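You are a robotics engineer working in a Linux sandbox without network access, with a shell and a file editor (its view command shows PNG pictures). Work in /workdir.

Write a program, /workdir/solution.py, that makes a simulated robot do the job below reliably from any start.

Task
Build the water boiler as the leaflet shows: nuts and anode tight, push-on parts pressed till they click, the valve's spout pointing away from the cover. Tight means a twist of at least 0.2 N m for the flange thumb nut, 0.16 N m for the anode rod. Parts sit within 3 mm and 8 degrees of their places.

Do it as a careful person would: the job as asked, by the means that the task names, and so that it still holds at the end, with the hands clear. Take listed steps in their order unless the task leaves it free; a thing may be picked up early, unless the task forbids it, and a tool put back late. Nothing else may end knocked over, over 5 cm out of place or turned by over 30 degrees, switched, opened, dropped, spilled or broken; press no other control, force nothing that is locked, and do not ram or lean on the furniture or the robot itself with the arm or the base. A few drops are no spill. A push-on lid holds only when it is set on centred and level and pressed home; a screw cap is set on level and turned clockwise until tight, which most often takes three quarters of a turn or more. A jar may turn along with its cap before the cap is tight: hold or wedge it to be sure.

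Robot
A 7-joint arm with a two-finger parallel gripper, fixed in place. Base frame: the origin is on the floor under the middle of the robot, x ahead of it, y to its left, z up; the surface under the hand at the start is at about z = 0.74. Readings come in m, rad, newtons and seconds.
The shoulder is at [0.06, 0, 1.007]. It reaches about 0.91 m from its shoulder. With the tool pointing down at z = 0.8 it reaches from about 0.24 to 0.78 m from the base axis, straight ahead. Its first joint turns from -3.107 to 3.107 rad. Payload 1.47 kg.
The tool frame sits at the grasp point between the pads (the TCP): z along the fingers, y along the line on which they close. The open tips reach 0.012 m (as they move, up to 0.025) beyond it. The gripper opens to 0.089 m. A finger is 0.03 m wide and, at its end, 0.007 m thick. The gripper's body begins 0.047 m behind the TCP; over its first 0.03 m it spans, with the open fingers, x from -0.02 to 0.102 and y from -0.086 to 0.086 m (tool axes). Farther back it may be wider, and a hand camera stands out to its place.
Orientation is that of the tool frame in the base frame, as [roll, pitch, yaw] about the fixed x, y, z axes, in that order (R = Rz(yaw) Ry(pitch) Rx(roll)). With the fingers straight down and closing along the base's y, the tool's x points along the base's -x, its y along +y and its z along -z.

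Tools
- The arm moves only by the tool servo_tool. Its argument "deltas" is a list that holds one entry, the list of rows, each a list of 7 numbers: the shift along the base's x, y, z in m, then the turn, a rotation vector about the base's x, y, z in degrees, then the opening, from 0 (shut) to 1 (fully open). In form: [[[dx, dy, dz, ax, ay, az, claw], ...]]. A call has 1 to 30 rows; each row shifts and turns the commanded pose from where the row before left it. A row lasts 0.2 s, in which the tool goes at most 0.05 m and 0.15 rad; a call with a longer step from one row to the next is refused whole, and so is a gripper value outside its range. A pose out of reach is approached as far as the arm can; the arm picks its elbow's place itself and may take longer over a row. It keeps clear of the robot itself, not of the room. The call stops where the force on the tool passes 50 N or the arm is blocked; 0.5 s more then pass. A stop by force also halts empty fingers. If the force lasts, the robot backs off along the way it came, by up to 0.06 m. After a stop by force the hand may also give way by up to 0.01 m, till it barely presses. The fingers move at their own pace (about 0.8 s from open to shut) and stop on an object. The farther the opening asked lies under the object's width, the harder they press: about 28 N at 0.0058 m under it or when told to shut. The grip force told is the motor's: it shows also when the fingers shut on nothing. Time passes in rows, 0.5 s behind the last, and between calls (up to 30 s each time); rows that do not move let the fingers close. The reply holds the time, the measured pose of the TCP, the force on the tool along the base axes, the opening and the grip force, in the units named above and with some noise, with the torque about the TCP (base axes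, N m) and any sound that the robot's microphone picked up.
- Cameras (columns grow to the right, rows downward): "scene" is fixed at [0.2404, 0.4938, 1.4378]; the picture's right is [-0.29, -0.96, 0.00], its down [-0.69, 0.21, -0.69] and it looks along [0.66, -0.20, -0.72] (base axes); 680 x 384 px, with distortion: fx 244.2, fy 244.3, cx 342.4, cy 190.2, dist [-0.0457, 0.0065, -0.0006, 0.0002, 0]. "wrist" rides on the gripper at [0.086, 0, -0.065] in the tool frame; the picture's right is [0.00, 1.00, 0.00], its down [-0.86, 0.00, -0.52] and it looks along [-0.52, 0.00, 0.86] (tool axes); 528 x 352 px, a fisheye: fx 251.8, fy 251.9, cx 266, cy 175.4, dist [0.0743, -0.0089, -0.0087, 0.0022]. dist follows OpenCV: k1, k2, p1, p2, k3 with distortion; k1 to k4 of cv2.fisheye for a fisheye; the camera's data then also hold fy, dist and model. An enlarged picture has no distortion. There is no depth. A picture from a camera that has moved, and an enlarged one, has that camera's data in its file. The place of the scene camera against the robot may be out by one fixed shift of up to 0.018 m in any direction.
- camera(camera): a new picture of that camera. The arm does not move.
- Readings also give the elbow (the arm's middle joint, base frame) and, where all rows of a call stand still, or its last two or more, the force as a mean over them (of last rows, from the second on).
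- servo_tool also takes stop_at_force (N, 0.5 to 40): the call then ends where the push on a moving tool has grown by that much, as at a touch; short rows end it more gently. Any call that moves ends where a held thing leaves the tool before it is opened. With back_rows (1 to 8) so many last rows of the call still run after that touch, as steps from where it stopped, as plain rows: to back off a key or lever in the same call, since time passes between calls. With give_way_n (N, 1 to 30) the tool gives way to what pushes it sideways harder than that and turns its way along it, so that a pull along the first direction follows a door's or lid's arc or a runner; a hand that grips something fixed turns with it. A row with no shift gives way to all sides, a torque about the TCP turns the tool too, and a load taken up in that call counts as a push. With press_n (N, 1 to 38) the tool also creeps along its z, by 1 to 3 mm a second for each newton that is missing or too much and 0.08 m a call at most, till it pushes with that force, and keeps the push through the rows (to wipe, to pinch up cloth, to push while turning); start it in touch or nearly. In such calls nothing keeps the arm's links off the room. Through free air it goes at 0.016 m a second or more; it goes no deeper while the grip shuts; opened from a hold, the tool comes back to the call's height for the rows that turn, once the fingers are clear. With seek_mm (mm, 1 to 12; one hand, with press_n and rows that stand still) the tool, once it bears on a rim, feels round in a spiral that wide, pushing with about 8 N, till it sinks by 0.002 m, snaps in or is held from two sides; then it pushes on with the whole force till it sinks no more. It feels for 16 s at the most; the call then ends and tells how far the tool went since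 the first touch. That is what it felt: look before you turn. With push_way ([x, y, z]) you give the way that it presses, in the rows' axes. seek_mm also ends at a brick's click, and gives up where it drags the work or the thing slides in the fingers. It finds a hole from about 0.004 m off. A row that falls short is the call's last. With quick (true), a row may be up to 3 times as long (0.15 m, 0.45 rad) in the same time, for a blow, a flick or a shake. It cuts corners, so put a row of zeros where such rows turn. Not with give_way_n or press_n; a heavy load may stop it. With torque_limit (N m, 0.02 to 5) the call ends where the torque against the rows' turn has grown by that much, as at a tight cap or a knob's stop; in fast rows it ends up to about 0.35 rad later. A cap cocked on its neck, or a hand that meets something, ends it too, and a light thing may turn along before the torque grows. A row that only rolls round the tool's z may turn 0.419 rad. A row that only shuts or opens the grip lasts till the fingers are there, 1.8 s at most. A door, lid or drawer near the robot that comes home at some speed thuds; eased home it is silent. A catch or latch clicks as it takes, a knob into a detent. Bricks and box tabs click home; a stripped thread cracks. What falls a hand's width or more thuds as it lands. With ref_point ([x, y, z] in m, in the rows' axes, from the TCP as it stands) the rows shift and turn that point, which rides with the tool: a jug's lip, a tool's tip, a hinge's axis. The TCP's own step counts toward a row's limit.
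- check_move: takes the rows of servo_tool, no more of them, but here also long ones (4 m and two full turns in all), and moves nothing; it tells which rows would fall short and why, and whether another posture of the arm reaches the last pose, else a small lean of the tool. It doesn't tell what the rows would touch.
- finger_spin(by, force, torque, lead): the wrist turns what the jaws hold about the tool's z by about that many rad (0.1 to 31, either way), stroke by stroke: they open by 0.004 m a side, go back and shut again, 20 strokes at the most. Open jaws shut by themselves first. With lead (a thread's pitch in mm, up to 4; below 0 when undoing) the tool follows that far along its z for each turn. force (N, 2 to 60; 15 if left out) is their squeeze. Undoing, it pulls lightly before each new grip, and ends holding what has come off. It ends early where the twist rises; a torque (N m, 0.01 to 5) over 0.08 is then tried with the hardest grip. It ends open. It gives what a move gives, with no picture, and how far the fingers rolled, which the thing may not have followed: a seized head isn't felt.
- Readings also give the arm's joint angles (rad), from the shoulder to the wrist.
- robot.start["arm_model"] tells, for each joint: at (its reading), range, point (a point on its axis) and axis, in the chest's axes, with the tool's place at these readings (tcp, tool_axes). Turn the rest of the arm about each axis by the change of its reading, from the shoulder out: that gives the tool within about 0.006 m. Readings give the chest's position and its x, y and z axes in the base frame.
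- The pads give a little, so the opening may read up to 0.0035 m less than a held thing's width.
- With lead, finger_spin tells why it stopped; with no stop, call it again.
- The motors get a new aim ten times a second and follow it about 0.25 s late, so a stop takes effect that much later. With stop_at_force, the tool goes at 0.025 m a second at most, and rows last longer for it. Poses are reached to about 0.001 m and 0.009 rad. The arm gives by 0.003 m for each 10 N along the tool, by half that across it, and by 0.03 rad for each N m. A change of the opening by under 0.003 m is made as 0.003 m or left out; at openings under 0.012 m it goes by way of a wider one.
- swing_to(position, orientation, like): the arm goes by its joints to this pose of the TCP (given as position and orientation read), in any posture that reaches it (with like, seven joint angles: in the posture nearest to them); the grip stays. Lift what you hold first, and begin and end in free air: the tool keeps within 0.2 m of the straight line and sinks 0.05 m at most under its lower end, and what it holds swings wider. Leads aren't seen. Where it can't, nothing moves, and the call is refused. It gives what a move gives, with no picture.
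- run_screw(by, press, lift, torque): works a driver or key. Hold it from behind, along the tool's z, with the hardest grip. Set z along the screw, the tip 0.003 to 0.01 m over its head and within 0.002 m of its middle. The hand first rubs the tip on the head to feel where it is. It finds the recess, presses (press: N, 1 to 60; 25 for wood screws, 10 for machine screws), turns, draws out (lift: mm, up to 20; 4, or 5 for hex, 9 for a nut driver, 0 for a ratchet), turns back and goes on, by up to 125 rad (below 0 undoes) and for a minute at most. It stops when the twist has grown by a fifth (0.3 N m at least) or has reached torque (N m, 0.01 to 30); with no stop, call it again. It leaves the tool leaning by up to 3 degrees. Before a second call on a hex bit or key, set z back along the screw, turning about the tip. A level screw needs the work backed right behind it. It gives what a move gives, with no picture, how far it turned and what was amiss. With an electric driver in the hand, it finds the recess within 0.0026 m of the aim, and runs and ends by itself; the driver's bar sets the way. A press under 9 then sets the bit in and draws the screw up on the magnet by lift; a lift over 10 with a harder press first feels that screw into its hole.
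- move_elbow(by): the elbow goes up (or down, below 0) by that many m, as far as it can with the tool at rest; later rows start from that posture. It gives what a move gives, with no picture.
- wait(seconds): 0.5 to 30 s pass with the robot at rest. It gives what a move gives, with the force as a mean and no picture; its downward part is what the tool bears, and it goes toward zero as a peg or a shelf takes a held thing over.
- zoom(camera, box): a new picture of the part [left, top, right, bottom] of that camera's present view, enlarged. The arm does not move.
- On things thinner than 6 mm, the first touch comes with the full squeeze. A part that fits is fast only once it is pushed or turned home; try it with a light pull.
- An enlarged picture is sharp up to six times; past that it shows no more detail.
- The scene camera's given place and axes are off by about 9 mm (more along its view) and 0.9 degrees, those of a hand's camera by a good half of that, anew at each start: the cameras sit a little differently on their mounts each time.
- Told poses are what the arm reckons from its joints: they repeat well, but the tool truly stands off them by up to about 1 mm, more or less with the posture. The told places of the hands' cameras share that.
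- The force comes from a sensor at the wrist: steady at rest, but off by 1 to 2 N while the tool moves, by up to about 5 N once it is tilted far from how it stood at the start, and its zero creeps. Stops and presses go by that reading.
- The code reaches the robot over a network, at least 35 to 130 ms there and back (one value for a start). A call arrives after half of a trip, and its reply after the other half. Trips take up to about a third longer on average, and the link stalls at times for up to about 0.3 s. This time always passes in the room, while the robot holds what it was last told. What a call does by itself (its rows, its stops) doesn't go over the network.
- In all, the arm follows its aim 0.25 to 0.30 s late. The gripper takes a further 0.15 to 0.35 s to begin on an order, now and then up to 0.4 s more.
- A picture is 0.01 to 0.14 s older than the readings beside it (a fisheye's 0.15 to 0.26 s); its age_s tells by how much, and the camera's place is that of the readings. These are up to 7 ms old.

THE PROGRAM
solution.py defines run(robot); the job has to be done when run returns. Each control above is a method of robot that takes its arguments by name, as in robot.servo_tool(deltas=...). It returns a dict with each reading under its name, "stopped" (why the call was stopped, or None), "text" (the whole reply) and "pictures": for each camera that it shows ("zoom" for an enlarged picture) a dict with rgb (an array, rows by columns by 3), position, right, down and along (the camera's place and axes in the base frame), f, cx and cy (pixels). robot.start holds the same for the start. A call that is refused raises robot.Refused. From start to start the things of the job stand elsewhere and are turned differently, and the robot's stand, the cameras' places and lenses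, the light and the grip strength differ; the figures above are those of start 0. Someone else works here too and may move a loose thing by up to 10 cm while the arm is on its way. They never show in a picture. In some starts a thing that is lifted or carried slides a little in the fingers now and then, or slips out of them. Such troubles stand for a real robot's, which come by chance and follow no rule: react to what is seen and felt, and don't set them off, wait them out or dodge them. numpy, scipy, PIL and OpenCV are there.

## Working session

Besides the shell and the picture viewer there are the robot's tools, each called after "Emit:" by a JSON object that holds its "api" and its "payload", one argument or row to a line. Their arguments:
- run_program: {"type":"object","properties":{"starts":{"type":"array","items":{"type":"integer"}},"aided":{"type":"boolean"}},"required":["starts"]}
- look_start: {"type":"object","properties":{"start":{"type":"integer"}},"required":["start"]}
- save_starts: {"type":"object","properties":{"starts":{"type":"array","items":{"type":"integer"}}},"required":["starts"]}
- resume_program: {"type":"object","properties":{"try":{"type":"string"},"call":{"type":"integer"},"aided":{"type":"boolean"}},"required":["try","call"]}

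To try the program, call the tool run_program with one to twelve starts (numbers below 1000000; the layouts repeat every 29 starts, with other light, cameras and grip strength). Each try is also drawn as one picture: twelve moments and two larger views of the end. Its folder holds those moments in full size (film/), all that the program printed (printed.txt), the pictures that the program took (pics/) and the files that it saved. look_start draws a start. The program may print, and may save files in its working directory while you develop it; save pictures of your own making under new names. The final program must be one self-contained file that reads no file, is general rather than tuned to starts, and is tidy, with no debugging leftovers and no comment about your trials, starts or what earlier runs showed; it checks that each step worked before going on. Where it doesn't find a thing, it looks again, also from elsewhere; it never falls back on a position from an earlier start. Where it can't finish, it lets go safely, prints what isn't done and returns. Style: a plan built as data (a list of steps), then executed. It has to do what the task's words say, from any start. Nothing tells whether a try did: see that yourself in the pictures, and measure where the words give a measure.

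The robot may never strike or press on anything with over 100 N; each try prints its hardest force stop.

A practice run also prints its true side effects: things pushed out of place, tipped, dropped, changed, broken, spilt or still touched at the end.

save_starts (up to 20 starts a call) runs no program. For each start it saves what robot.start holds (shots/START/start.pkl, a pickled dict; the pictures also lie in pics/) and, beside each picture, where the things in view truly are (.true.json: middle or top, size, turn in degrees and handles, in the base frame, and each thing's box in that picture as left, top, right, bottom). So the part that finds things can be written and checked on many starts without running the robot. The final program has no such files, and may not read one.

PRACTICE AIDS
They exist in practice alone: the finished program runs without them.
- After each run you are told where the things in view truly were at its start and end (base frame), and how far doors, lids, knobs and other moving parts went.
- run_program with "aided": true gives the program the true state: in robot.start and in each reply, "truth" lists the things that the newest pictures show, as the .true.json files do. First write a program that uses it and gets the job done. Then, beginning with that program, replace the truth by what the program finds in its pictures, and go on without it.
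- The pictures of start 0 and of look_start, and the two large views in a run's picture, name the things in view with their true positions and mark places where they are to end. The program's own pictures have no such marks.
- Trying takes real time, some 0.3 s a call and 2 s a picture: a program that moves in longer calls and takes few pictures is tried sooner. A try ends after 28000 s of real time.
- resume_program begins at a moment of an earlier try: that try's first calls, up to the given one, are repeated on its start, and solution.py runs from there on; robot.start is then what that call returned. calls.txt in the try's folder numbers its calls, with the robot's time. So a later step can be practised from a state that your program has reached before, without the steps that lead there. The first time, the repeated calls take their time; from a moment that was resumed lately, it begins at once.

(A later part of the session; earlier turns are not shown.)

```bash
cd /workdir && cat src/75_pilot.py
```

```text
# ---------------------------------------------------------------- moving about and looking

TILE_BOX, TILE_LEAN = [146, 0, 386, 240], 18.5 * DEG
SURVEY = [(0.38, (-50, -14, 22, 58, 94)), (0.6, (100, 75, 50, 25, 0, -25, -50)), (0.76, (-40, -14, 12, 38, 64, 90))]
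CALIBRATION_VIEWS = [(-140, 0, 0.24), (-50, 0, 0.22), (0, 25, 0.27), (50, 0, 0.22), (140, 0, 0.24)]
STUDY_VIEWS = [(-135, 42), (-45, 42), (0, 0), (45, 42), (135, 42)]


class Pilot:
    """Takes the hand and what it holds from place to place, clear of the scene, and looks round."""

    def __init__(self, robot):
        self.arm = Arm(robot)
        self.scene = Scene(self.arm.kinematics.shoulder)
        self.held = self.grip = self.span = None   # the part in the fingers, its pose in the tool frame, its width

    def on_table(self, radius, angle):
        return np.r_[self.scene.shoulder[:2], TABLE_Z] + radius * level(angle)

    def polar(self, point):
        way = point[:2] - self.scene.shoulder[:2]
        return norm(way), heading(way)

    def route(self, joints, bulge, relief, by_joints):
        """Poses on the way to a posture and their cost. A held part is kept low, and well over the table."""
        arm, hand = self.arm, hand_at(max(self.arm.width, self.arm.opening))
        cargo = apply(self.grip, self.held.shape.skin) if self.held else hand.tips
        body, stride = np.vstack([hand.fingers[::5], hand.rest, cargo]), 0.02 if self.held else 0.035
        # a part that is stood up on the way may sag in the fingers
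        clearance = 0.014 + 0.4 * self.held.shape.reach * is_toppled(self.held.kind, self.held.pose) if self.held else 0.025
        rough = np.array([apply(arm.kinematics.forward(q)[0], body[::40]) for q in np.linspace(arm.joints, joints, 9)])
        shares = np.linspace(0, 1, 2 + int(norm(np.diff(rough, axis=0)).sum(0).max() / stride))
        postures = np.linspace(arm.joints, joints, len(shares))
        poses = np.array([arm.aim] + [arm.kinematics.forward(q)[0] for q in postures[1:]])
        if not by_joints:
            postures = itertools.accumulate(poses[1:], arm.kinematics.follow, initial=arm.joints)
        clouds = [np.vstack([apply(pose, body), arm.kinematics.forearm(q)]) - pose[:3, 3] for pose, q in zip(poses, postures)]
        asides = [bulge * np.sin(np.pi * share) * level(self.polar(pose[:3, 3])[1]) for pose, share in zip(poses, shares)]
        lowest = np.where(bool(self.held and not by_joints) & (shares % 1 > 0), 0, poses[:, 2, 3])
        slopes = np.maximum(np.abs(np.subtract.outer(*[np.arange(len(shares))] * 2)) - 1, 0) * 1.2 * stride
        for _ in range(3):
            poses[:, :3, 3] += asides
            heights = [max(pose[2, 3] + clearance - relief.room(cloud + pose[:3, 3], 20).min(),
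                           TABLE_Z + 0.045 - cloud[:, 2].min()) for pose, cloud in zip(poses, clouds)]
            poses[:, 2, 3] = (np.maximum(heights, lowest) - slopes).max(1)
            asides = np.array([arm.kinematics.overreach(pose) for pose in poses])
            if norm(asides).max() < 0.008:
                break
        else:
            return poses, np.inf
        poses[:, :3, 3] += asides
        places = poses[:, :2, 3]
        risk = (np.maximum(0.15 - self.scene.inland[tuple(cell_of(places).T)], 0)
                + np.maximum(norm(places - self.scene.shoulder[:2]) - 0.6, 0)).mean() if self.held else 0
        return poses, poses[:, 2, 3].mean() + 0.4 * abs(bulge) + risk

    def travel(self, goal):
        """Goes to the goal by rows, or else by the joints, which is slower but brings a flipped arm back round."""
        joints = self.arm.kinematics.solve(goal, 0)
        if joints is None:
            raise Trouble("a pose is out of reach")
        if not any(self.cross(goal, joints, by_joints) for by_joints in (False, True)):
            raise Trouble("no free way was found")

    def cross(self, goal, joints, by_joints):
        """Goes straight up as far as needed, over what is in the way, and straight down; returns whether it got there."""
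        arm, start, relief = self.arm, self.arm.joints, self.scene.relief(self.held)
        poses, cost = min((self.route(joints, bulge, relief, by_joints) for bulge in (0, -0.1, 0.1, -0.2)), key=lambda route: route[1])
        would_flip = not by_joints and is_flipped(functools.reduce(arm.kinematics.follow, poses, start), joints)
        if cost > 1.45 or would_flip or not self.cruise(poses[0]):
            return False
        is_over = self.swing_along(poses, np.linspace(start, joints, len(poses))) if by_joints else self.cruise(*poses[1:])
        if not is_over or not by_joints and is_flipped(arm.joints, joints):
            return False
        room = relief.room(arm.kinematics.forearm(arm.joints), 20).min(initial=1)
        arm.raise_elbow(room < arm.pose[2, 3] - goal[2, 3] + APPROACH + 0.03)
        return self.cruise(goal)

    def cruise(self, *poses):
        is_there = len(poses) == 1 and norm(poses[0] - self.arm.aim).max() < MM
        return is_there or self.reach(*poses, step=0.03 if self.held else 0.045, rest=0)

    def swing_along(self, poses, postures):
        """Goes through the poses in short swings, each to about its posture; returns whether it got to their end."""
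        arm = self.arm
        arm.fingers(arm.opening)
        for k in reversed(range(len(poses) - 1, 0, -3)):
            has_swung = arm.swing(poses[k], arm.kinematics.follow(postures[k], poses[k]))
            self.check_hold()
            if not has_swung:
                return False
        return True

    def reach(self, *poses, **options):
        """A move through free air, which has to end with the held part still there; returns whether it got to its goal."""
        arm = self.arm
        for _ in range(4):
            done = arm.move(*poses, **options)
            self.check_hold()
            if done:
                return True
            if "robot's body" in (arm.stopped or ""):
                return False
            if arm.stopped and "left the tool" not in arm.stopped:
                raise Trouble(f"the arm was stopped ({arm.stopped})")
            arm.raise_elbow()
            poses = poses[np.argmin([norm(pose - arm.pose).sum() for pose in poses]):]
        return False

    def glide(self, *poses, **options):
        if not self.reach(*poses, **options):
            raise Trouble("the arm did not get where it was going")

    def rise(self, height):
        self.glide(shift(z=height) @ self.arm.aim, step=0.015)

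    def check_hold(self):
        arm, thing = self.arm, self.held
        if thing and arm.reply["finger_force"] < (0.8 if thing.kind == "gasket" else 6):
            thing.pose = standing_at(*apply(arm.pose @ self.grip, thing.shape.middle)[:2]) @ resting(thing.shape, RESTS[thing.kind][0])
            thing.trust, self.held = 0.0, None
            raise Trouble(f"the {thing.kind} is not in the fingers")

    def view_from_above(self, point, height=0.36, farthest=0.76, aside=(0, 0, 0)):
        """A picture of the table round a point, or None if the camera cannot get there."""
        arm, relief, (radius, angle) = self.arm, self.scene.relief(), self.polar(point)
        arm.opening = FULL_OPENING
        for outward, yaw in itertools.product((0, 0.07, -0.07, -0.15), (0, 60, -60, 120, -120)):
            eye = self.on_table(np.clip(radius, 0.3, farthest) + outward, angle) + height * UP + aside
            attitude = turn(*swing_onto(-UP, self.on_table(radius, angle) - eye)) @ hand_down(angle + yaw * DEG, TILE_LEAN)
            tool = shift(*eye) @ attitude @ shift(*-arm.mount[:3, 3])
            joints = arm.kinematics.solve(tool)
            if joints is not None and joints[1] > -0.8 and relief.room(apply(tool, hand_at(FULL_OPENING).rest), 20).min() > 0.02:
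                self.travel(tool)
                if np.abs(joints - arm.joints).max() > 0.2:
                    arm.swing(tool, joints)
                arm.rows([STILL])
                return arm.enlarge(TILE_BOX)
        return None

    def sweep(self, turned=0.0, **options):
        """Pictures of all of the table that is in reach."""
        points = [self.on_table(radius, angle * DEG + turned) for radius, angles in SURVEY for angle in angles]
        points = [p for p in points if self.scene.area[tuple(cell_of(ball(p, 0.1)).T)].any()]
        return [picture for picture in (self.view_from_above(p, 0.42, **options) for p in points) if picture]

    def calibrate(self, pictures):
        """Finds the tank roughly, looks at it from all sides and learns from that where the camera sits."""
        arm, scene, view = self.arm, self.scene, TopView(pictures)
        scene.set_table(table_outline(view))
        for thing in (scene.tank, *scene.of_kind("leaflet")):
            guesses = view.guesses(thing, UPRIGHT, scene.area, 3)
            fits = [fit_shape([max(pictures, key=lambda p: p.sees(apply(pose, thing.shape.skin[::9])).sum())],
                              thing.shape, pose, (14, 14, 8, 0, 0, 4)) + (score,) for score, pose in guesses]
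            if fits:
                thing.pose = max(fits, key=lambda fit: fit[1] * fit[2])[0]
                thing.pose[2, 3] = TABLE_Z
                view.explain(thing.shape, thing.pose)
        if scene.tank.pose is None:
            raise Trouble("the tank was not seen")
        centre, relief, views = apply(scene.tank.pose, 0.11 * UP), scene.relief(), []
        for yaw, lean, far in CALIBRATION_VIEWS:
            tool = shift(*centre) @ hand_down(self.polar(centre)[1] + yaw * DEG, lean * DEG) @ shift(*-apply(arm.mount, [0, -0.2 * far, far]))
            if arm.kinematics.solve(tool) is not None and relief.room(apply(tool, hand_at(FULL_OPENING).rest), 30).min() > 0.02:
                self.travel(tool)
                arm.rows([STILL])
                views.append(arm.enlarge([116, 0, 416, 300]))
        mount, pose, trust = fit_mount(views, scene.tank.shape, scene.tank.pose, arm.told_mount) if len(views) > 2 else (None, None, 0)
        if trust < 0.55:
            raise Trouble("the tank could not be measured")
        arm.mount, scene.tank.pose, scene.tank.trust = mount, pose, trust

    def survey(self, turned=0.0):
        """Finds the table and all that stands on it."""
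        pictures = self.sweep(turned, farthest=0.6)
        self.arm.tint = self.arm.tint + table_tint(pictures)
        for picture in pictures:
            picture.tint = np.float32(self.arm.tint)
        self.calibrate(pictures)
        for picture in pictures:
            picture.remount(self.arm.mount)
        self.scene.set_table(table_outline(TopView(pictures)))
        self.scene.search(pictures)
        self.scene.search(pictures, {"rack"}, FAINT)
        (element,), (stand,) = self.scene.of_kind("element"), self.scene.of_kind("stand")
        if element.trust and not stand.trust:
            stand.pose, stand.trust = standing_at(*element.pose[:2, 3], yaw=heading(element.pose[:3, 0])), FAIR

    def view_closely(self, thing, yaw, slope, lean=0):
        """A picture of a thing from about this side and this far from straight above, or None.

        lean tips the whole view toward the robot, which brings it into reach. All angles are in degrees.
        """
        arm, relief, sights, outward = self.arm, self.scene.relief(), self.scene.relief(thing), self.polar(thing.middle)[1]
        arm.opening, tipped = FULL_OPENING, turn_about(thing.middle, lean * DEG * level(outward - np.pi / 2))
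        for share, turned, far in itertools.product((1, 0.55), (0, 25, -25) if slope else (0, 60, -60, 120, -120), (1, 1.3, 1.7)):
            side = outward + (yaw + turned) * DEG
            eye = thing.middle + far * (0.15 + 2 * thing.shape.reach) * unit(UP + np.tan(share * slope * DEG) * level(side))
            tool = tipped @ shift(*eye) @ hand_down(side, 0 if slope else TILE_LEAN) @ shift(*-arm.mount[:3, 3])
            joints, hand = arm.kinematics.solve(tool), hand_at(FULL_OPENING)
            if (joints is not None and relief.room(apply(tool, np.vstack([hand.tips, hand.rest])), 20).min() > 0.025
                    and not sights.hides(thing.middle + 0.5 * thing.shape.reach * UP, apply(tipped, eye))):
                self.travel(tool)
                arm.rows([STILL])
                return arm.look(ball(thing.middle, thing.shape.reach + 0.05))
        return None

    def study(self, thing, *seeds):
        """Looks from all sides at where a thing seems to be and works out how it lies; returns whether it is there."""
        scene, pictures = self.scene, []
        for lean in (0, 25):
            if len(pictures) < 2:
                pictures += filter(None, [self.view_closely(thing, *view, lean) for view in STUDY_VIEWS])
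        thing.trust = 0.0
        if pictures:
            others, relief = scene.solids(thing), Relief(scene.ground, scene.solids(thing))
            pose, trust = find_pose(scene.surprises(pictures, thing), thing.shape, [thing.pose, *seeds], others, relief)
            if thing.kind in RINGS and pose[:3, 2] @ (UP - level(self.polar(thing.middle)[1]) / 2) < 0:
                pose = end_over_end(thing.shape, pose)
            if trust > FAIR:
                thing.pose, thing.trust, thing.disturbed = pose, trust, False
        return thing.trust > 0

    def glimpses(self, thing):
        """Lists of pictures that may show a thing: of where it was last seen, of round about, and of all the table."""
        if thing.pose is not None:
            last = thing.middle
            ways = [level(self.polar(last)[1] + angle * DEG) for angle in (45, 135, 225, 315)]
            views = [(last, 0)] + [(last + 0.06 * way, 0.08 * way) for way in ways] + [(last + 0.22 * way, 0) for way in ways]
            yield from ([picture] for picture in (self.view_from_above(point, aside=aside) for point, aside in views) if picture)
        yield self.sweep(12 * DEG)

    def locate(self, thing, patience=None):
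        """Finds out, in so many glimpses at most, where a thing is now and how it lies; returns whether it was found."""
        scene, last = self.scene, thing.pose
        scene.mirages = []
        for pictures in itertools.islice(self.glimpses(thing), patience):
            scene.refresh(pictures)
            for _ in range(2 + len(pictures) // 4):
                if not thing.trust and thing.kind in PARTS:
                    scene.suspect(pictures, thing)
                if not thing.trust:
                    break
                if not thing.is_doubtful or self.study(thing):
                    return True
                scene.mirages.append(thing.middle)
                scene.search(pictures)
        thing.pose, thing.trust = last, 0.0
        return False
```

```bash
cd /workdir && cat src/80_build.py | head -330
```

```text
# ---------------------------------------------------------------- taking and setting down

SQUEEZE, GASKET_SQUEEZE = 0.008, 0.015
SQUEEZED_GASKET = Shape(tube("black", 21.65, 28.9, 0, 12, np.diag([1, 0.775, 1, 1]), (0.6, 1.9)))
EASY = 7   # the cost above which a part is rather moved first than taken as it lies
DROPS = (0, 0.004, 0.008, 0.012, 0.018)   # a small part that is turned over has to be let go above the table


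def squashes(thing, span):
    return thing.kind == "gasket" and span > 0.03


def lying_poses(thing):
    """The ways to lay a thing on its side that are nearest to how it lies now."""
    slopes = [slope for slope, _ in RESTS[thing.kind] if 45 < slope < 100]
    slope, roll = min(slopes, key=lambda s: abs(s * DEG - tilt(thing.pose))), heading(thing.pose[2, :2] * [-1, 1]) / DEG
    rolls = (roll, 90 * round(roll / 90)) if abs(thing.pose[2, 2]) < 0.95 else (90, -90, 180, 0)
    poses = [resting(thing.shape, (slope, roll)) for roll in rolls]
    return [pose for pose in poses if pose[2, 3] < min(p[2, 3] for p in poses) + 3 * MM]


class Handler(Pilot):
    """Takes things, watches how they sit in the fingers, and moves them about on the table."""

    def take(self, thing, grasp):
        arm, scene = self.arm, self.scene
        thing.misses.append(thing.pose @ inverse(grasp.grip))
        thing.disturbed, arm.opening = True, grasp.opening
        self.travel(shift(z=APPROACH) @ thing.pose @ inverse(grasp.grip))
        arm.weigh()
        picture = arm.look(ball(thing.middle, 1.1 * thing.shape.reach + 0.008))
        if picture.sees(thing.skin[::7], scene.solids(thing)).mean() > 0.4:
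            seen, trust = measure([picture], thing, thing.pose, scene.solids(thing), 4)
            if trust < 0.35:
                thing.trust = 0.0
                raise Trouble(f"the {thing.kind} is no longer where it was")
            pads = apply(inverse(grasp.grip), 0.018 * UP)
            slide = (apply(seen, pads) - apply(thing.pose, pads)) * [1, 1, 0]
            thing.pose = shift(*slide) @ turn_about(apply(thing.pose, pads), turn_between(thing.pose, seen) * UP) @ thing.pose
        tool = thing.pose @ inverse(grasp.grip)
        self.glide(shift(z=0.045) @ tool, rest=0)
        if not arm.move(tool, step=0.005, stop_at_force=7) and arm.pose[2, 3] - tool[2, 3] > 2 * MM:
            raise Trouble(f"the fingers met something on the way to the {thing.kind}")
        arm.fingers(grasp.width - (GASKET_SQUEEZE if squashes(thing, grasp.width) else SQUEEZE))
        arm.rows([STILL])
        if arm.reply["finger_force"] < 0.8 or (thing.kind != "gasket" and abs(arm.width + MM - grasp.width) > 3.5 * MM):
            arm.fingers(max(grasp.opening, arm.width + RELEASE_GAP))
            raise Trouble(f"the fingers did not close on the {thing.kind} as they should")
        self.held, self.grip, self.span = thing, inverse(arm.pose) @ thing.pose, grasp.width
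        self.grip[1, 3] = grasp.grip[1, 3]
        if not arm.move(shift(z=0.01) @ arm.aim, step=0.005, rest=0, stop_at_force=10):
            self.check_hold()
            if "force" in (arm.stopped or ""):
                self.release()
                raise Trouble(f"the {thing.kind} is stuck")
        thing.misses.pop()

    def held_solid(self):
        """The held part's shape and its pose in the tool frame."""
        if squashes(self.held, self.span):
            return SQUEEZED_GASKET, self.grip @ turn(z=heading(self.grip[1, :3]) - np.pi / 2)
        return self.held.shape, self.grip

    def look_at_held(self, *also):
        """Sees how the part sits in the fingers, as it may have slid or swung; the picture holds other points too."""
        arm, (shape, grip) = self.arm, self.held_solid()
        arm.weigh()
        self.check_hold()
        picture = arm.look(np.vstack([apply(arm.pose @ grip, ball(shape.middle, shape.reach + 0.008)), *also]))
        seen = fit_held(picture, shape, picture.tool @ grip, self.scene.solids(self.held), self.scene.inland > 0)
        self.grip = inverse(picture.tool) @ seen @ inverse(grip) @ self.grip
        return picture

    def release(self):
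        arm, thing = self.arm, self.held
        arm.relax()
        thing.pose, self.held = arm.pose @ self.grip, None
        arm.fingers(self.span + RELEASE_GAP)

    def leave(self, thing):
        """Rises till the fingers are clear of a thing."""
        tips = apply(self.arm.pose, hand_at(self.arm.opening).tips)
        self.rise(max(0.04, thing.skin[:, 2].max() + 0.012 - tips[:, 2].min()))

    def lower(self, depth, force=5):
        """Goes down by up to depth, till something is touched."""
        self.arm.move(shift(z=-depth) @ self.arm.aim, step=0.005, rest=0, free=False, stop_at_force=force)
        self.check_hold()

    def set_down(self, target):
        thing = self.held
        self.travel(shift(z=0.025) @ target @ inverse(self.grip))
        self.look_at_held()
        tool = shift(z=0.01) @ target @ inverse(self.grip)
        if np.isfinite(self.scene.relief(thing).crowding(tool, self.span + RELEASE_GAP)) and self.arm.kinematics.solve(tool) is not None:
            self.glide(tool, rest=0)
        self.lower(min(0.04, apply(self.arm.pose, hand_at(self.span).tips)[:, 2].min() - TABLE_Z - MM), 4)
        self.release()
        thing.pose = shift(z=TABLE_Z - apply(target, thing.shape.skin)[:, 2].min()) @ target
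        self.leave(thing)

    def resting_places(self, thing, *shunned):
        """Lists of poses on the table to which a thing might be moved, the most useful first."""
        spots, spins = self.scene.free_spots(thing, *shunned), np.arange(0, 360, 30) * DEG
        if thing.kind not in PEGS and tilt(thing.pose) < 125 * DEG:
            for drop, spot in itertools.product(DROPS, spots[:4]):
                yield [standing_at(*spot, TABLE_Z + drop, yaw) for yaw in spins]
            if tilt(thing.pose) < 20 * DEG:
                return
        judge = GraspPlanner(self.arm, self.scene.relief(thing), thing, [])
        for drop, lying in itertools.product(DROPS, lying_poses(thing)):
            from_head = inverse(shift(*apply(lying, head_of(thing.kind).high * UP) + 0.03 * UP) @ hand_down(np.pi, 50 * DEG)) @ lying
            poses = [[standing_at(*spot, TABLE_Z + drop, yaw) @ lying for yaw in spins] for spot in spots]
            costs = np.array([[judge.cost_at(pose, from_head, 0.05) + 0.1 * k for pose in row] for k, row in enumerate(poses)])
            for row in sorted(range(len(spots)), key=lambda row: costs[row].min()):
                yield [poses[row][k] for k in np.argsort(costs[row]) if costs[row, k] <= costs[row].min() + 0.7]
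        as_it_lies = shift(*-thing.middle[:2], -thing.skin[:, 2].min()) @ thing.pose
        for drop, spot in itertools.product(DROPS, spots[:4]):
            yield [standing_at(*spot, TABLE_Z + drop, yaw) @ as_it_lies for yaw in spins]

    def restage(self, thing, *shunned):
        """Moves a thing to a free spot where it is easier to take; returns False if it cannot be taken."""
        relief = self.scene.relief(thing)
        if GraspPlanner(self.arm, relief, thing, [thing.pose], (-60, 60)).best():
            for targets in self.resting_places(thing, *shunned):
                grasp = GraspPlanner(self.arm, relief, thing, targets).best()
                if grasp:
                    self.take(thing, grasp)
                    self.set_down(grasp.target)
                    return True
        return False

    def draw_out(self, thing):
        """Slides a thing that cannot be gripped into the open, under the shut fingers; returns whether there is a way."""
        arm, relief, tips = self.arm, self.scene.relief(thing), hand_at(0).tips
        judge, skin = GraspPlanner(arm, relief, thing, []), thing.skin
        top, goal = summit(skin), np.r_[self.scene.free_spots(thing)[0], TABLE_Z]
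        ways = sorted((0.05 * level(angle * DEG) for angle in range(0, 360, 20)), key=lambda way: 5 * norm(top + way - goal) + sum(
            (relief.room(skin + share * way, margin) < -3 * MM).mean() * weight for share in (0.3, 1) for margin, weight in ((2, 9), (20, 1))))
        leans = [0 * UP] + [lean * DEG * level(angle * DEG) for lean in (15, 30, 45, 55) for angle in range(0, 360, 20)]
        tools = [shift(*top) @ turn(*lean) @ hand_down(yaw * DEG) for lean in leans for yaw in range(0, 360, 20)]
        tools = [shift(*top + summit(-apply(tool, tips))) @ tool for tool in tools]
        for way, tool in itertools.product(ways[:4], tools):
            if all(np.isfinite(judge.cost_at(shift(*share * way) @ tool, np.eye(4), 0)) for share in (0, 0.5, 1)):
                thing.disturbed, arm.opening = True, 0.0
                self.travel(shift(z=0.02) @ tool)
                arm.weigh()
                self.lower(0.026, 2)
                arm.relax()
                arm.rows([np.r_[way / 12, 0, 0, 0]] * 12, press_n=3, push_way=[0, 0, -1], stop_at_force=10)
                arm.lose_aim()
                self.rise(0.04)
                return True
        return False

    def put_aside(self):
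        """Sets the held part down on the table in any way that its grip allows."""
        thing, relief = self.held, self.scene.relief(self.held)
        for targets in [*self.resting_places(thing), [thing.pose]]:
            raised = [shift(z=0.003) @ target for target in targets]
            cost, target = GraspPlanner(self.arm, relief, thing, raised).best_target(self.grip, self.span)
            if np.isfinite(cost):
                return self.set_down(shift(z=-0.003) @ target)
        raise Trouble(f"no place was found for the {thing.kind}")

    def back_off(self):
        """Rises a little; at a slant if the arm stands so near the robot's body that it cannot go straight up."""
        arm, sideways = self.arm, turn_about(self.scene.shoulder, -3 * DEG * UP)
        outward = shift(*0.02 * level(self.polar(arm.pose[:3, 3])[1]))
        for aside in (np.eye(4), sideways, outward, inverse(sideways)):
            arm.move(aside @ shift(z=0.04) @ arm.aim, step=0.01, stop_at_force=15)
            if "robot's body" not in arm.reply["text"]:
                return

    def recover(self):
        """Gets the hand clear and empty after a trouble."""
        for _ in range(3):
            try:
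                self.back_off()
                self.check_hold()
                return self.held and self.put_aside()
            except Exception as trouble:
                print(f"While getting clear: {trouble}.")
        if self.held:
            self.arm.move(shift(z=-0.3) @ self.arm.aim, step=0.01, free=False, stop_at_force=5)
            self.release()
            self.arm.move(shift(z=0.06) @ self.arm.aim)


# ---------------------------------------------------------------- building

ATTEMPTS, SAME_TROUBLES = 12, 6
HARDEST_PRESS = 45


class Builder(Handler):
    """Carries out the steps of the plan."""

    def __init__(self, robot):
        super().__init__(robot)
        self.pushed_on = []      # the steps that have ended with a click
        self.loose = 0           # how many of their parts have popped out and could not be pressed in again
        self.clicks_before = 0

    def planner(self, step, thing):
        targets = [self.scene.tank.pose @ step.pose(step.loose, 2 * np.pi * k / step.turns) for k in range(step.turns)]
        slant = (-50 if step.part in PEGS else -20, 20)
        return GraspPlanner(self.arm, self.scene.relief(thing), thing, targets, slant, (step.entry + HOVER - step.loose) * MM)

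    def fetch(self, step, thing):
        """Takes the part in a way that it can be put in its place; returns its pose there."""
        moved_away, restaged, drawn = [thing], 0, 0
        while True:
            self.secure()
            if not self.locate(thing):
                self.uncover(thing)
            grasp = self.planner(step, thing).best()
            if (grasp.cost > EASY and not restaged if grasp else restaged < 4) and self.restage(thing):
                restaged += 1
            elif grasp:
                self.take(thing, grasp)
                return grasp.target
            elif self.make_room(thing, 0.5, moved_away):
                continue
            elif drawn < 2 and self.locate(thing) and self.draw_out(thing):
                drawn += 1
            elif not self.make_room(thing, 2.5, moved_away):
                raise Trouble(f"no way was found to take the {step.part}")

    def make_room(self, thing, spread, moved_away):
        """Moves away one more part that stands within about spread times its height of a thing; returns whether one was."""
        gaps = {t: t.shape.distance(t.pose, thing.skin).min() - spread * (t.skin[:, 2].max() - TABLE_Z)
                for t in self.scene.things if t.trust and t.kind in PARTS and t not in moved_away}
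        for other in sorted(gaps, key=gaps.get):
            if gaps[other] < 0.035 and self.locate(other) and self.restage(other, thing):
                moved_away.append(other)
                return True
        return False

    def uncover(self, thing):
        """Looks for a missing part under the larger ones, beginning with those that seem to lie oddly."""
        larger = [t for t in self.scene.things if t.trust and t.kind in PARTS and t.shape.reach > thing.shape.reach]
        for other in sorted(larger, key=lambda t: t.trust + t.disturbed)[:3]:
            last, spot = thing.pose, other.middle
            if self.locate(other) and self.restage(other):
                thing.pose, thing.trust = standing_at(*spot[:2]), 0.0
                if self.locate(thing, 1):
                    return
                thing.pose = last
        raise Trouble(f"the {thing.kind} was not found")

    def clear_round_tank(self, step):
        """Moves the parts that the hand could no longer get at once this step is done."""
        scene, tank = self.scene, self.scene.tank
        coming = SHAPES[step.part], tank.pose @ step.pose(step.home)
        for thing in scene.things:
            if thing.trust and thing.kind in PARTS - {step.part} and norm(thing.middle[:2] - coming[1][:2, 3]) < 0.2:
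                relief = Relief(scene.ground, [coming, *scene.solids(thing, lost=True)])
                if not GraspPlanner(self.arm, relief, thing, [thing.pose], (-30, 30)).best() and self.locate(thing):
                    self.restage(thing)

    def look_at_tank(self, step, others):
        """The tank's pose as seen from where the hand is; the scene follows if it has been pushed a little."""
        tank, mouth = self.scene.tank, step.pose(step.entry)[:3, 3]
        picture = self.arm.look(ball(apply(tank.pose, mouth * [1, 1, 0] + 0.11 * UP), 0.11))
        fits = [fit_shape([picture], tank.shape, tank.pose, play, None, others, mouth)
                for play in ((2, 2, 1, 0.1, 0.1, 0.3), (9, 9, 1, 0.1, 0.1, 3))]
        pose, share = fits[fits[1][1] > fits[0][1] + 0.05]
        if share < 0.4:
            tank.trust = 0.0
            raise Trouble("the tank is no longer where it was")
        if norm(apply(pose, tank.shape.skin) - tank.skin).max() > 3.5 * MM:
            tank.pose = standing_at(*pose[:2, 3], tank.pose[2, 3], heading(pose[:3, 0]))
        return pose

    def sight(self, step):
        """Measures the held part and what takes it in one picture; returns the tank's pose to go by."""
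        tank = self.scene.tank
        picture = self.look_at_held(ball((tank.pose @ step.pose(step.entry - 10))[:3, 3], 0.04))
        shape, grip = self.held_solid()
        others = [(shape, picture.tool @ grip)]
        pose = self.look_at_tank(step, others)
        socket = [s for s in tank.shape.solids if norm(s.place[:2, 3] / MM - step.place) < 1]
        others.append((Shape(*[s for s in tank.shape.solids if s not in socket]), pose))
        return fit_shape([picture], Shape(*socket), pose, (0.8, 0.8, 0, 0, 0, 0), picture.camera, others)[0]

    def insert(self, step, target):
        """Lowers the held part into its place, feeling for the way where it catches; returns whether it is all in.

        A ring that catches once it is captive is not pushed on, as that would cock it; let go, it slides down.
        """
        arm, tank = self.arm, self.scene.tank.pose

        def tool(height):
            return tank @ step.pose(height, yaw) @ inverse(self.grip)

        def foot():
            return (inverse(tank) @ arm.pose @ self.grip)[2, 3] / MM

        yaw = self.turn_on_tank(step, target)
        for _ in range(4):
            self.travel(tool(step.entry + HOVER))
            grip, tank = self.grip, self.sight(step)
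            if norm(turn_between(grip, self.grip)) > 7 * DEG:
                cost, target = self.planner(step, self.held).best_target(self.grip, self.span)
                if not np.isfinite(cost):
                    raise Trouble(f"the {step.part} has swung in the fingers")
                yaw = self.turn_on_tank(step, target)
                continue
            self.glide(tool(step.entry + 12), tool(step.entry + 4), step=0.01)
            seeks = 0
            while seeks < 3:
                before = foot()
                self.lower((before - step.home + 4) * MM)
                if step.has_entered(foot()) or foot() < step.captive and (step.part in RINGS or foot() > before - 1.5):
                    return step.has_entered(foot())
                if foot() > before - 1.5:
                    arm.rows([STILL] * 10, press_n=8, seek_mm=3, push_way=[0, 0, -1])
                    self.check_hold()
                    seeks += 1 if foot() < before - 2 else 2
                arm.relax()
            self.rise((step.entry + HOVER - foot()) * MM)
        raise Trouble(f"the {step.part} did not go into its place")

    def turn_on_tank(self, step, pose):
        """The allowed turn of a part about its axis that is nearest to its pose."""
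        pitch = 2 * np.pi / step.turns
        return pitch * round(heading((inverse(self.scene.tank.pose) @ pose)[:3, 0]) / pitch)

    def has_clicked(self):
```

```bash
cd /workdir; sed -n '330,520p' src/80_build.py
```

```text
    def has_clicked(self):
        return self.arm.clicks > self.clicks_before

    def press(self):
        """Presses straight down, harder and harder, till the part clicks or slides in the fingers."""
        arm, start, aside = self.arm, self.arm.pose[2, 3], np.zeros(2)
        for _ in range(20):
            if self.has_clicked() or arm.push[2] > HARDEST_PRESS or start - arm.pose[2, 3] > (4 if self.held else 12) * MM:
                break
            yielding = (arm.push * GIVE)[:2]
            arm.nudge(np.r_[yielding, -np.clip((HARDEST_PRESS - arm.push[2]) / 5, 1.3, 2.5) * MM])
            aside = np.zeros(2) if arm.stopped else aside + yielding
        arm.nudge(np.r_[-aside, max(arm.push[2], 0) * GIVE[2]])
        arm.relax()

    def come_over(self, thing, height, opening):
        """Brings the tool over a part in its place; returns its pose with the tips that high over the part's foot."""
        arm, relief = self.arm, self.scene.relief(thing)
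        tips, outward = apply(thing.pose, height * UP), self.polar(thing.middle)[1]
        tools = [shift(*tips) @ hand_down(outward + yaw * DEG) @ shift(z=-tip_depth(opening)) for yaw in range(-150, 151, 15)]
        tools.sort(key=lambda tool: min(relief.crowding(tool, opening), 9) + 0.3 * norm(turn_between(arm.pose, tool)))
        tool = next((tool for tool in tools if arm.kinematics.solve(shift(z=0.04) @ tool) is not None), None)
        if tool is None:
            raise Trouble(f"the {thing.kind} is out of reach")
        arm.fingers(opening)
        self.travel(shift(z=0.04) @ tool)
        arm.weigh()
        return tool

    def looks_home(self, step, thing):
        """Looks from where the hand is whether a part sits as it should in the end."""
        tank, home = self.scene.tank, step.pose(step.home, self.turn_on_tank(step, thing.pose))
        self.arm.fingers(max(self.arm.opening, 0.05))
        seat = self.look_at_tank(step, [(thing.shape, thing.pose)])
        picture, others = self.arm.look(ball(thing.middle, thing.shape.reach + 0.025)), [(tank.shape, seat)]
        thing.pose, axes = seat @ home, turn(z=heading(thing.middle - picture.eye))
        pose, share = fit_shape([picture], thing.shape, thing.pose, (0.02, 1, 5, 2, 2, 4), axes, others)
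        trust = trust_from(share, colour_match([picture], thing.shape, pose, others))
        return trust > 0.3 and abs(pose[2, 3] - thing.pose[2, 3]) < 3 * MM and tilt(pose) < 6 * DEG

    def height_on_place(self, step, thing):
        """Studies a part that was last seen near its place; returns how high it sits there, or infinity if it does not."""
        tank = self.scene.tank

        def foot():
            return (inverse(tank.pose) @ thing.pose)[:3, 3] / MM

        if thing.pose is None or norm(foot()[:2] - step.place) > 20:
            return np.inf
        yaw = self.turn_on_tank(step, thing.pose)
        thing.pose, *seeds = (tank.pose @ step.pose(height, yaw) for height in (step.captive, step.entry, step.loose, step.home))
        is_on = self.study(thing, *seeds) and norm(foot()[:2] - step.place) < 6 and tilt(thing.pose) < 8 * DEG
        return foot()[2] if is_on else np.inf

    def spout_error(self, step, thing):
        """Looks from above by how much the valve on its pipe is turned from where it should point."""
        picture = self.view_closely(thing, 0, 0)
        if not picture:
            raise Trouble("the valve cannot be seen from above")
        pose = self.look_at_tank(step, [(thing.shape, thing.pose)]) @ step.pose(step.loose)
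        pose = fit_shape([picture], Shape(*thing.shape.solids[:2]), pose, (1, 1, 3, 0, 0, 0))[0]
        error = spout_turn(picture, pose)
        thing.pose = pose @ turn(z=error)
        return error

    def align(self, step, thing):
        """Turns the valve by its cap till the spout points away from the cover."""
        arm, cap = self.arm, head_of(thing.kind)
        for _ in range(3):
            error = self.spout_error(step, thing)
            if abs(error) < 2.5 * DEG:
                return
            arm.move(self.come_over(thing, cap.high - 0.01, 2 * cap.radius + 0.012), step=0.005, stop_at_force=7)
            arm.fingers(2 * cap.radius - SQUEEZE)
            arm.move(arm.aim @ turn(z=error), free=False, torque_limit=0.3)
            arm.fingers(2 * cap.radius + RELEASE_GAP)
            self.leave(thing)

    def screw(self, step, thing):
        """Tightens in half turns about the middle of the wrist's range; near its ends the elbow is forced aside."""
        arm, head = self.arm, head_of(thing.kind)
        opening = 2 * head.radius + 0.012
        arm.move(self.come_over(thing, head.high - 0.009, opening), step=0.005, stop_at_force=7)
        for _ in range(round(2 * (step.loose - step.home) / step.pitch) + 10):
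            arm.rows([np.r_[0, 0, 0, 0, 0, (arm.joints[6] / DEG + 90) / 12]] * 12)
            arm.call("finger_spin", by=3.1, lead=step.pitch, torque=step.torque)
            is_off, is_tight = arm.width < 2 * head.radius - 3 * MM, "rose to the torque" in (arm.stopped or "")
            arm.lose_aim()
            arm.fingers(opening)
            if is_off:
                raise Trouble(f"the {step.part} is not on its thread")
            if is_tight:
                return
        raise Trouble(f"the {step.part} did not get tight")

    def press_home(self, thing):
        """Presses on a part in its place with the finger tips; returns whether it clicked."""
        height, opening = PRESS_SPOTS.get(thing.kind, (2 * thing.shape.middle[2], 0.0))
        if thing.kind == "cover" and not self.scene.of_kind("knob"):
            height, opening = BESIDE_KNOB
        self.come_over(thing, height + 3 * MM, opening)
        self.lower(0.053)
        self.press()
        self.leave(thing)
        return self.has_clicked()

    def secure(self):
        """Presses the push-on parts once more, the newest first, for as long as one is heard to be loose."""
        arm, tank = self.arm, self.scene.tank
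        for step in reversed(self.pushed_on):
            if arm.clicks < len(self.pushed_on) - self.loose:
                self.clicks_before = arm.clicks
                self.press_home(Thing(step.part, SHAPES[step.part], tank.pose @ step.pose(step.home)))
        self.loose = max(len(self.pushed_on) - arm.clicks, 0)

    def put_on(self, step, thing):
        """Takes a part to its place and lets it go there, pressing it home first where the grip is fit for that."""
        if step.part == "cover":
            self.clear_round_tank(step)
        target = self.fetch(step, thing)
        self.clicks_before = self.arm.clicks
        entered = self.insert(step, target)
        if entered and step.fastening == "click" and not step.has_spout and tilt(self.arm.pose) > 155 * DEG:
            self.press()
        self.release()
        self.leave(thing)
        if not entered and not step.has_entered(self.height_on_place(step, thing)):
            raise Trouble(f"the {step.part} is caught on its way")

    def attempt(self, step, thing, afresh):
        """One go at a step. A part that is on its place already is left there, unless it is to be put on afresh."""
        scene = self.scene
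        if not scene.tank.trust and not self.locate(scene.tank):
            raise Trouble("the tank was not found")
        if not step.has_entered(self.height_on_place(step, thing)) or afresh:
            self.put_on(step, thing)
        if step.has_spout:
            self.align(step, thing)
        if step.fastening == "screw":
            self.screw(step, thing)
            self.leave(thing)
        elif step.fastening == "click" and not self.has_clicked() and not self.press_home(thing):
            raise Trouble(f"the {step.part} did not click")
        if not self.looks_home(step, thing) and self.height_on_place(step, thing) > step.home + 3.5:
            self.clicks_before = self.arm.clicks
            raise Trouble(f"the {step.part} does not sit as it should")
        if step.has_spout and abs(self.spout_error(step, thing)) > 6 * DEG:
            raise Trouble("the spout does not point away from the cover")
        if step.fastening == "click":
            self.pushed_on.append(step)
        scene.things.remove(thing)
        scene.tank.shape = scene.tank.shape.joined(thing.shape, step.pose(step.home, self.turn_on_tank(step, thing.pose)))

    def persist(self, name, action):
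        """Repeats an action till it goes through, or till the troubles get too many; returns whether it went through."""
        troubles = []
        while len(troubles) < ATTEMPTS and all(troubles.count(trouble) < SAME_TROUBLES for trouble in troubles):
            try:
                action(len(troubles))
                return True
            except Exception as trouble:
                print(f"{name}: {trouble}.")
                troubles.append(str(trouble))
                self.recover()
        return False

    def build(self, step):
        thing = max(self.scene.of_kind(step.part), key=lambda t: t.trust)
        return self.persist(step.part, lambda count: self.attempt(step, thing, afresh=count % 3 == 2))


def run(robot):
    builder, steps = Builder(robot), list(PLAN)
    if builder.persist("survey", lambda count: builder.survey(count * 7 * DEG)):
        while steps and builder.build(steps[0]):
            print(f"The {steps.pop(0).part} is in place.")
    is_secure = builder.persist("last check", lambda count: builder.secure()) and not builder.loose
    builder.back_off()
    undone = [step.part for step in steps] + ["pressing in a part that has popped loose"] * (not is_secure)
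    print("Not done: " + ", ".join(undone) if undone else "The boiler is built.")
```

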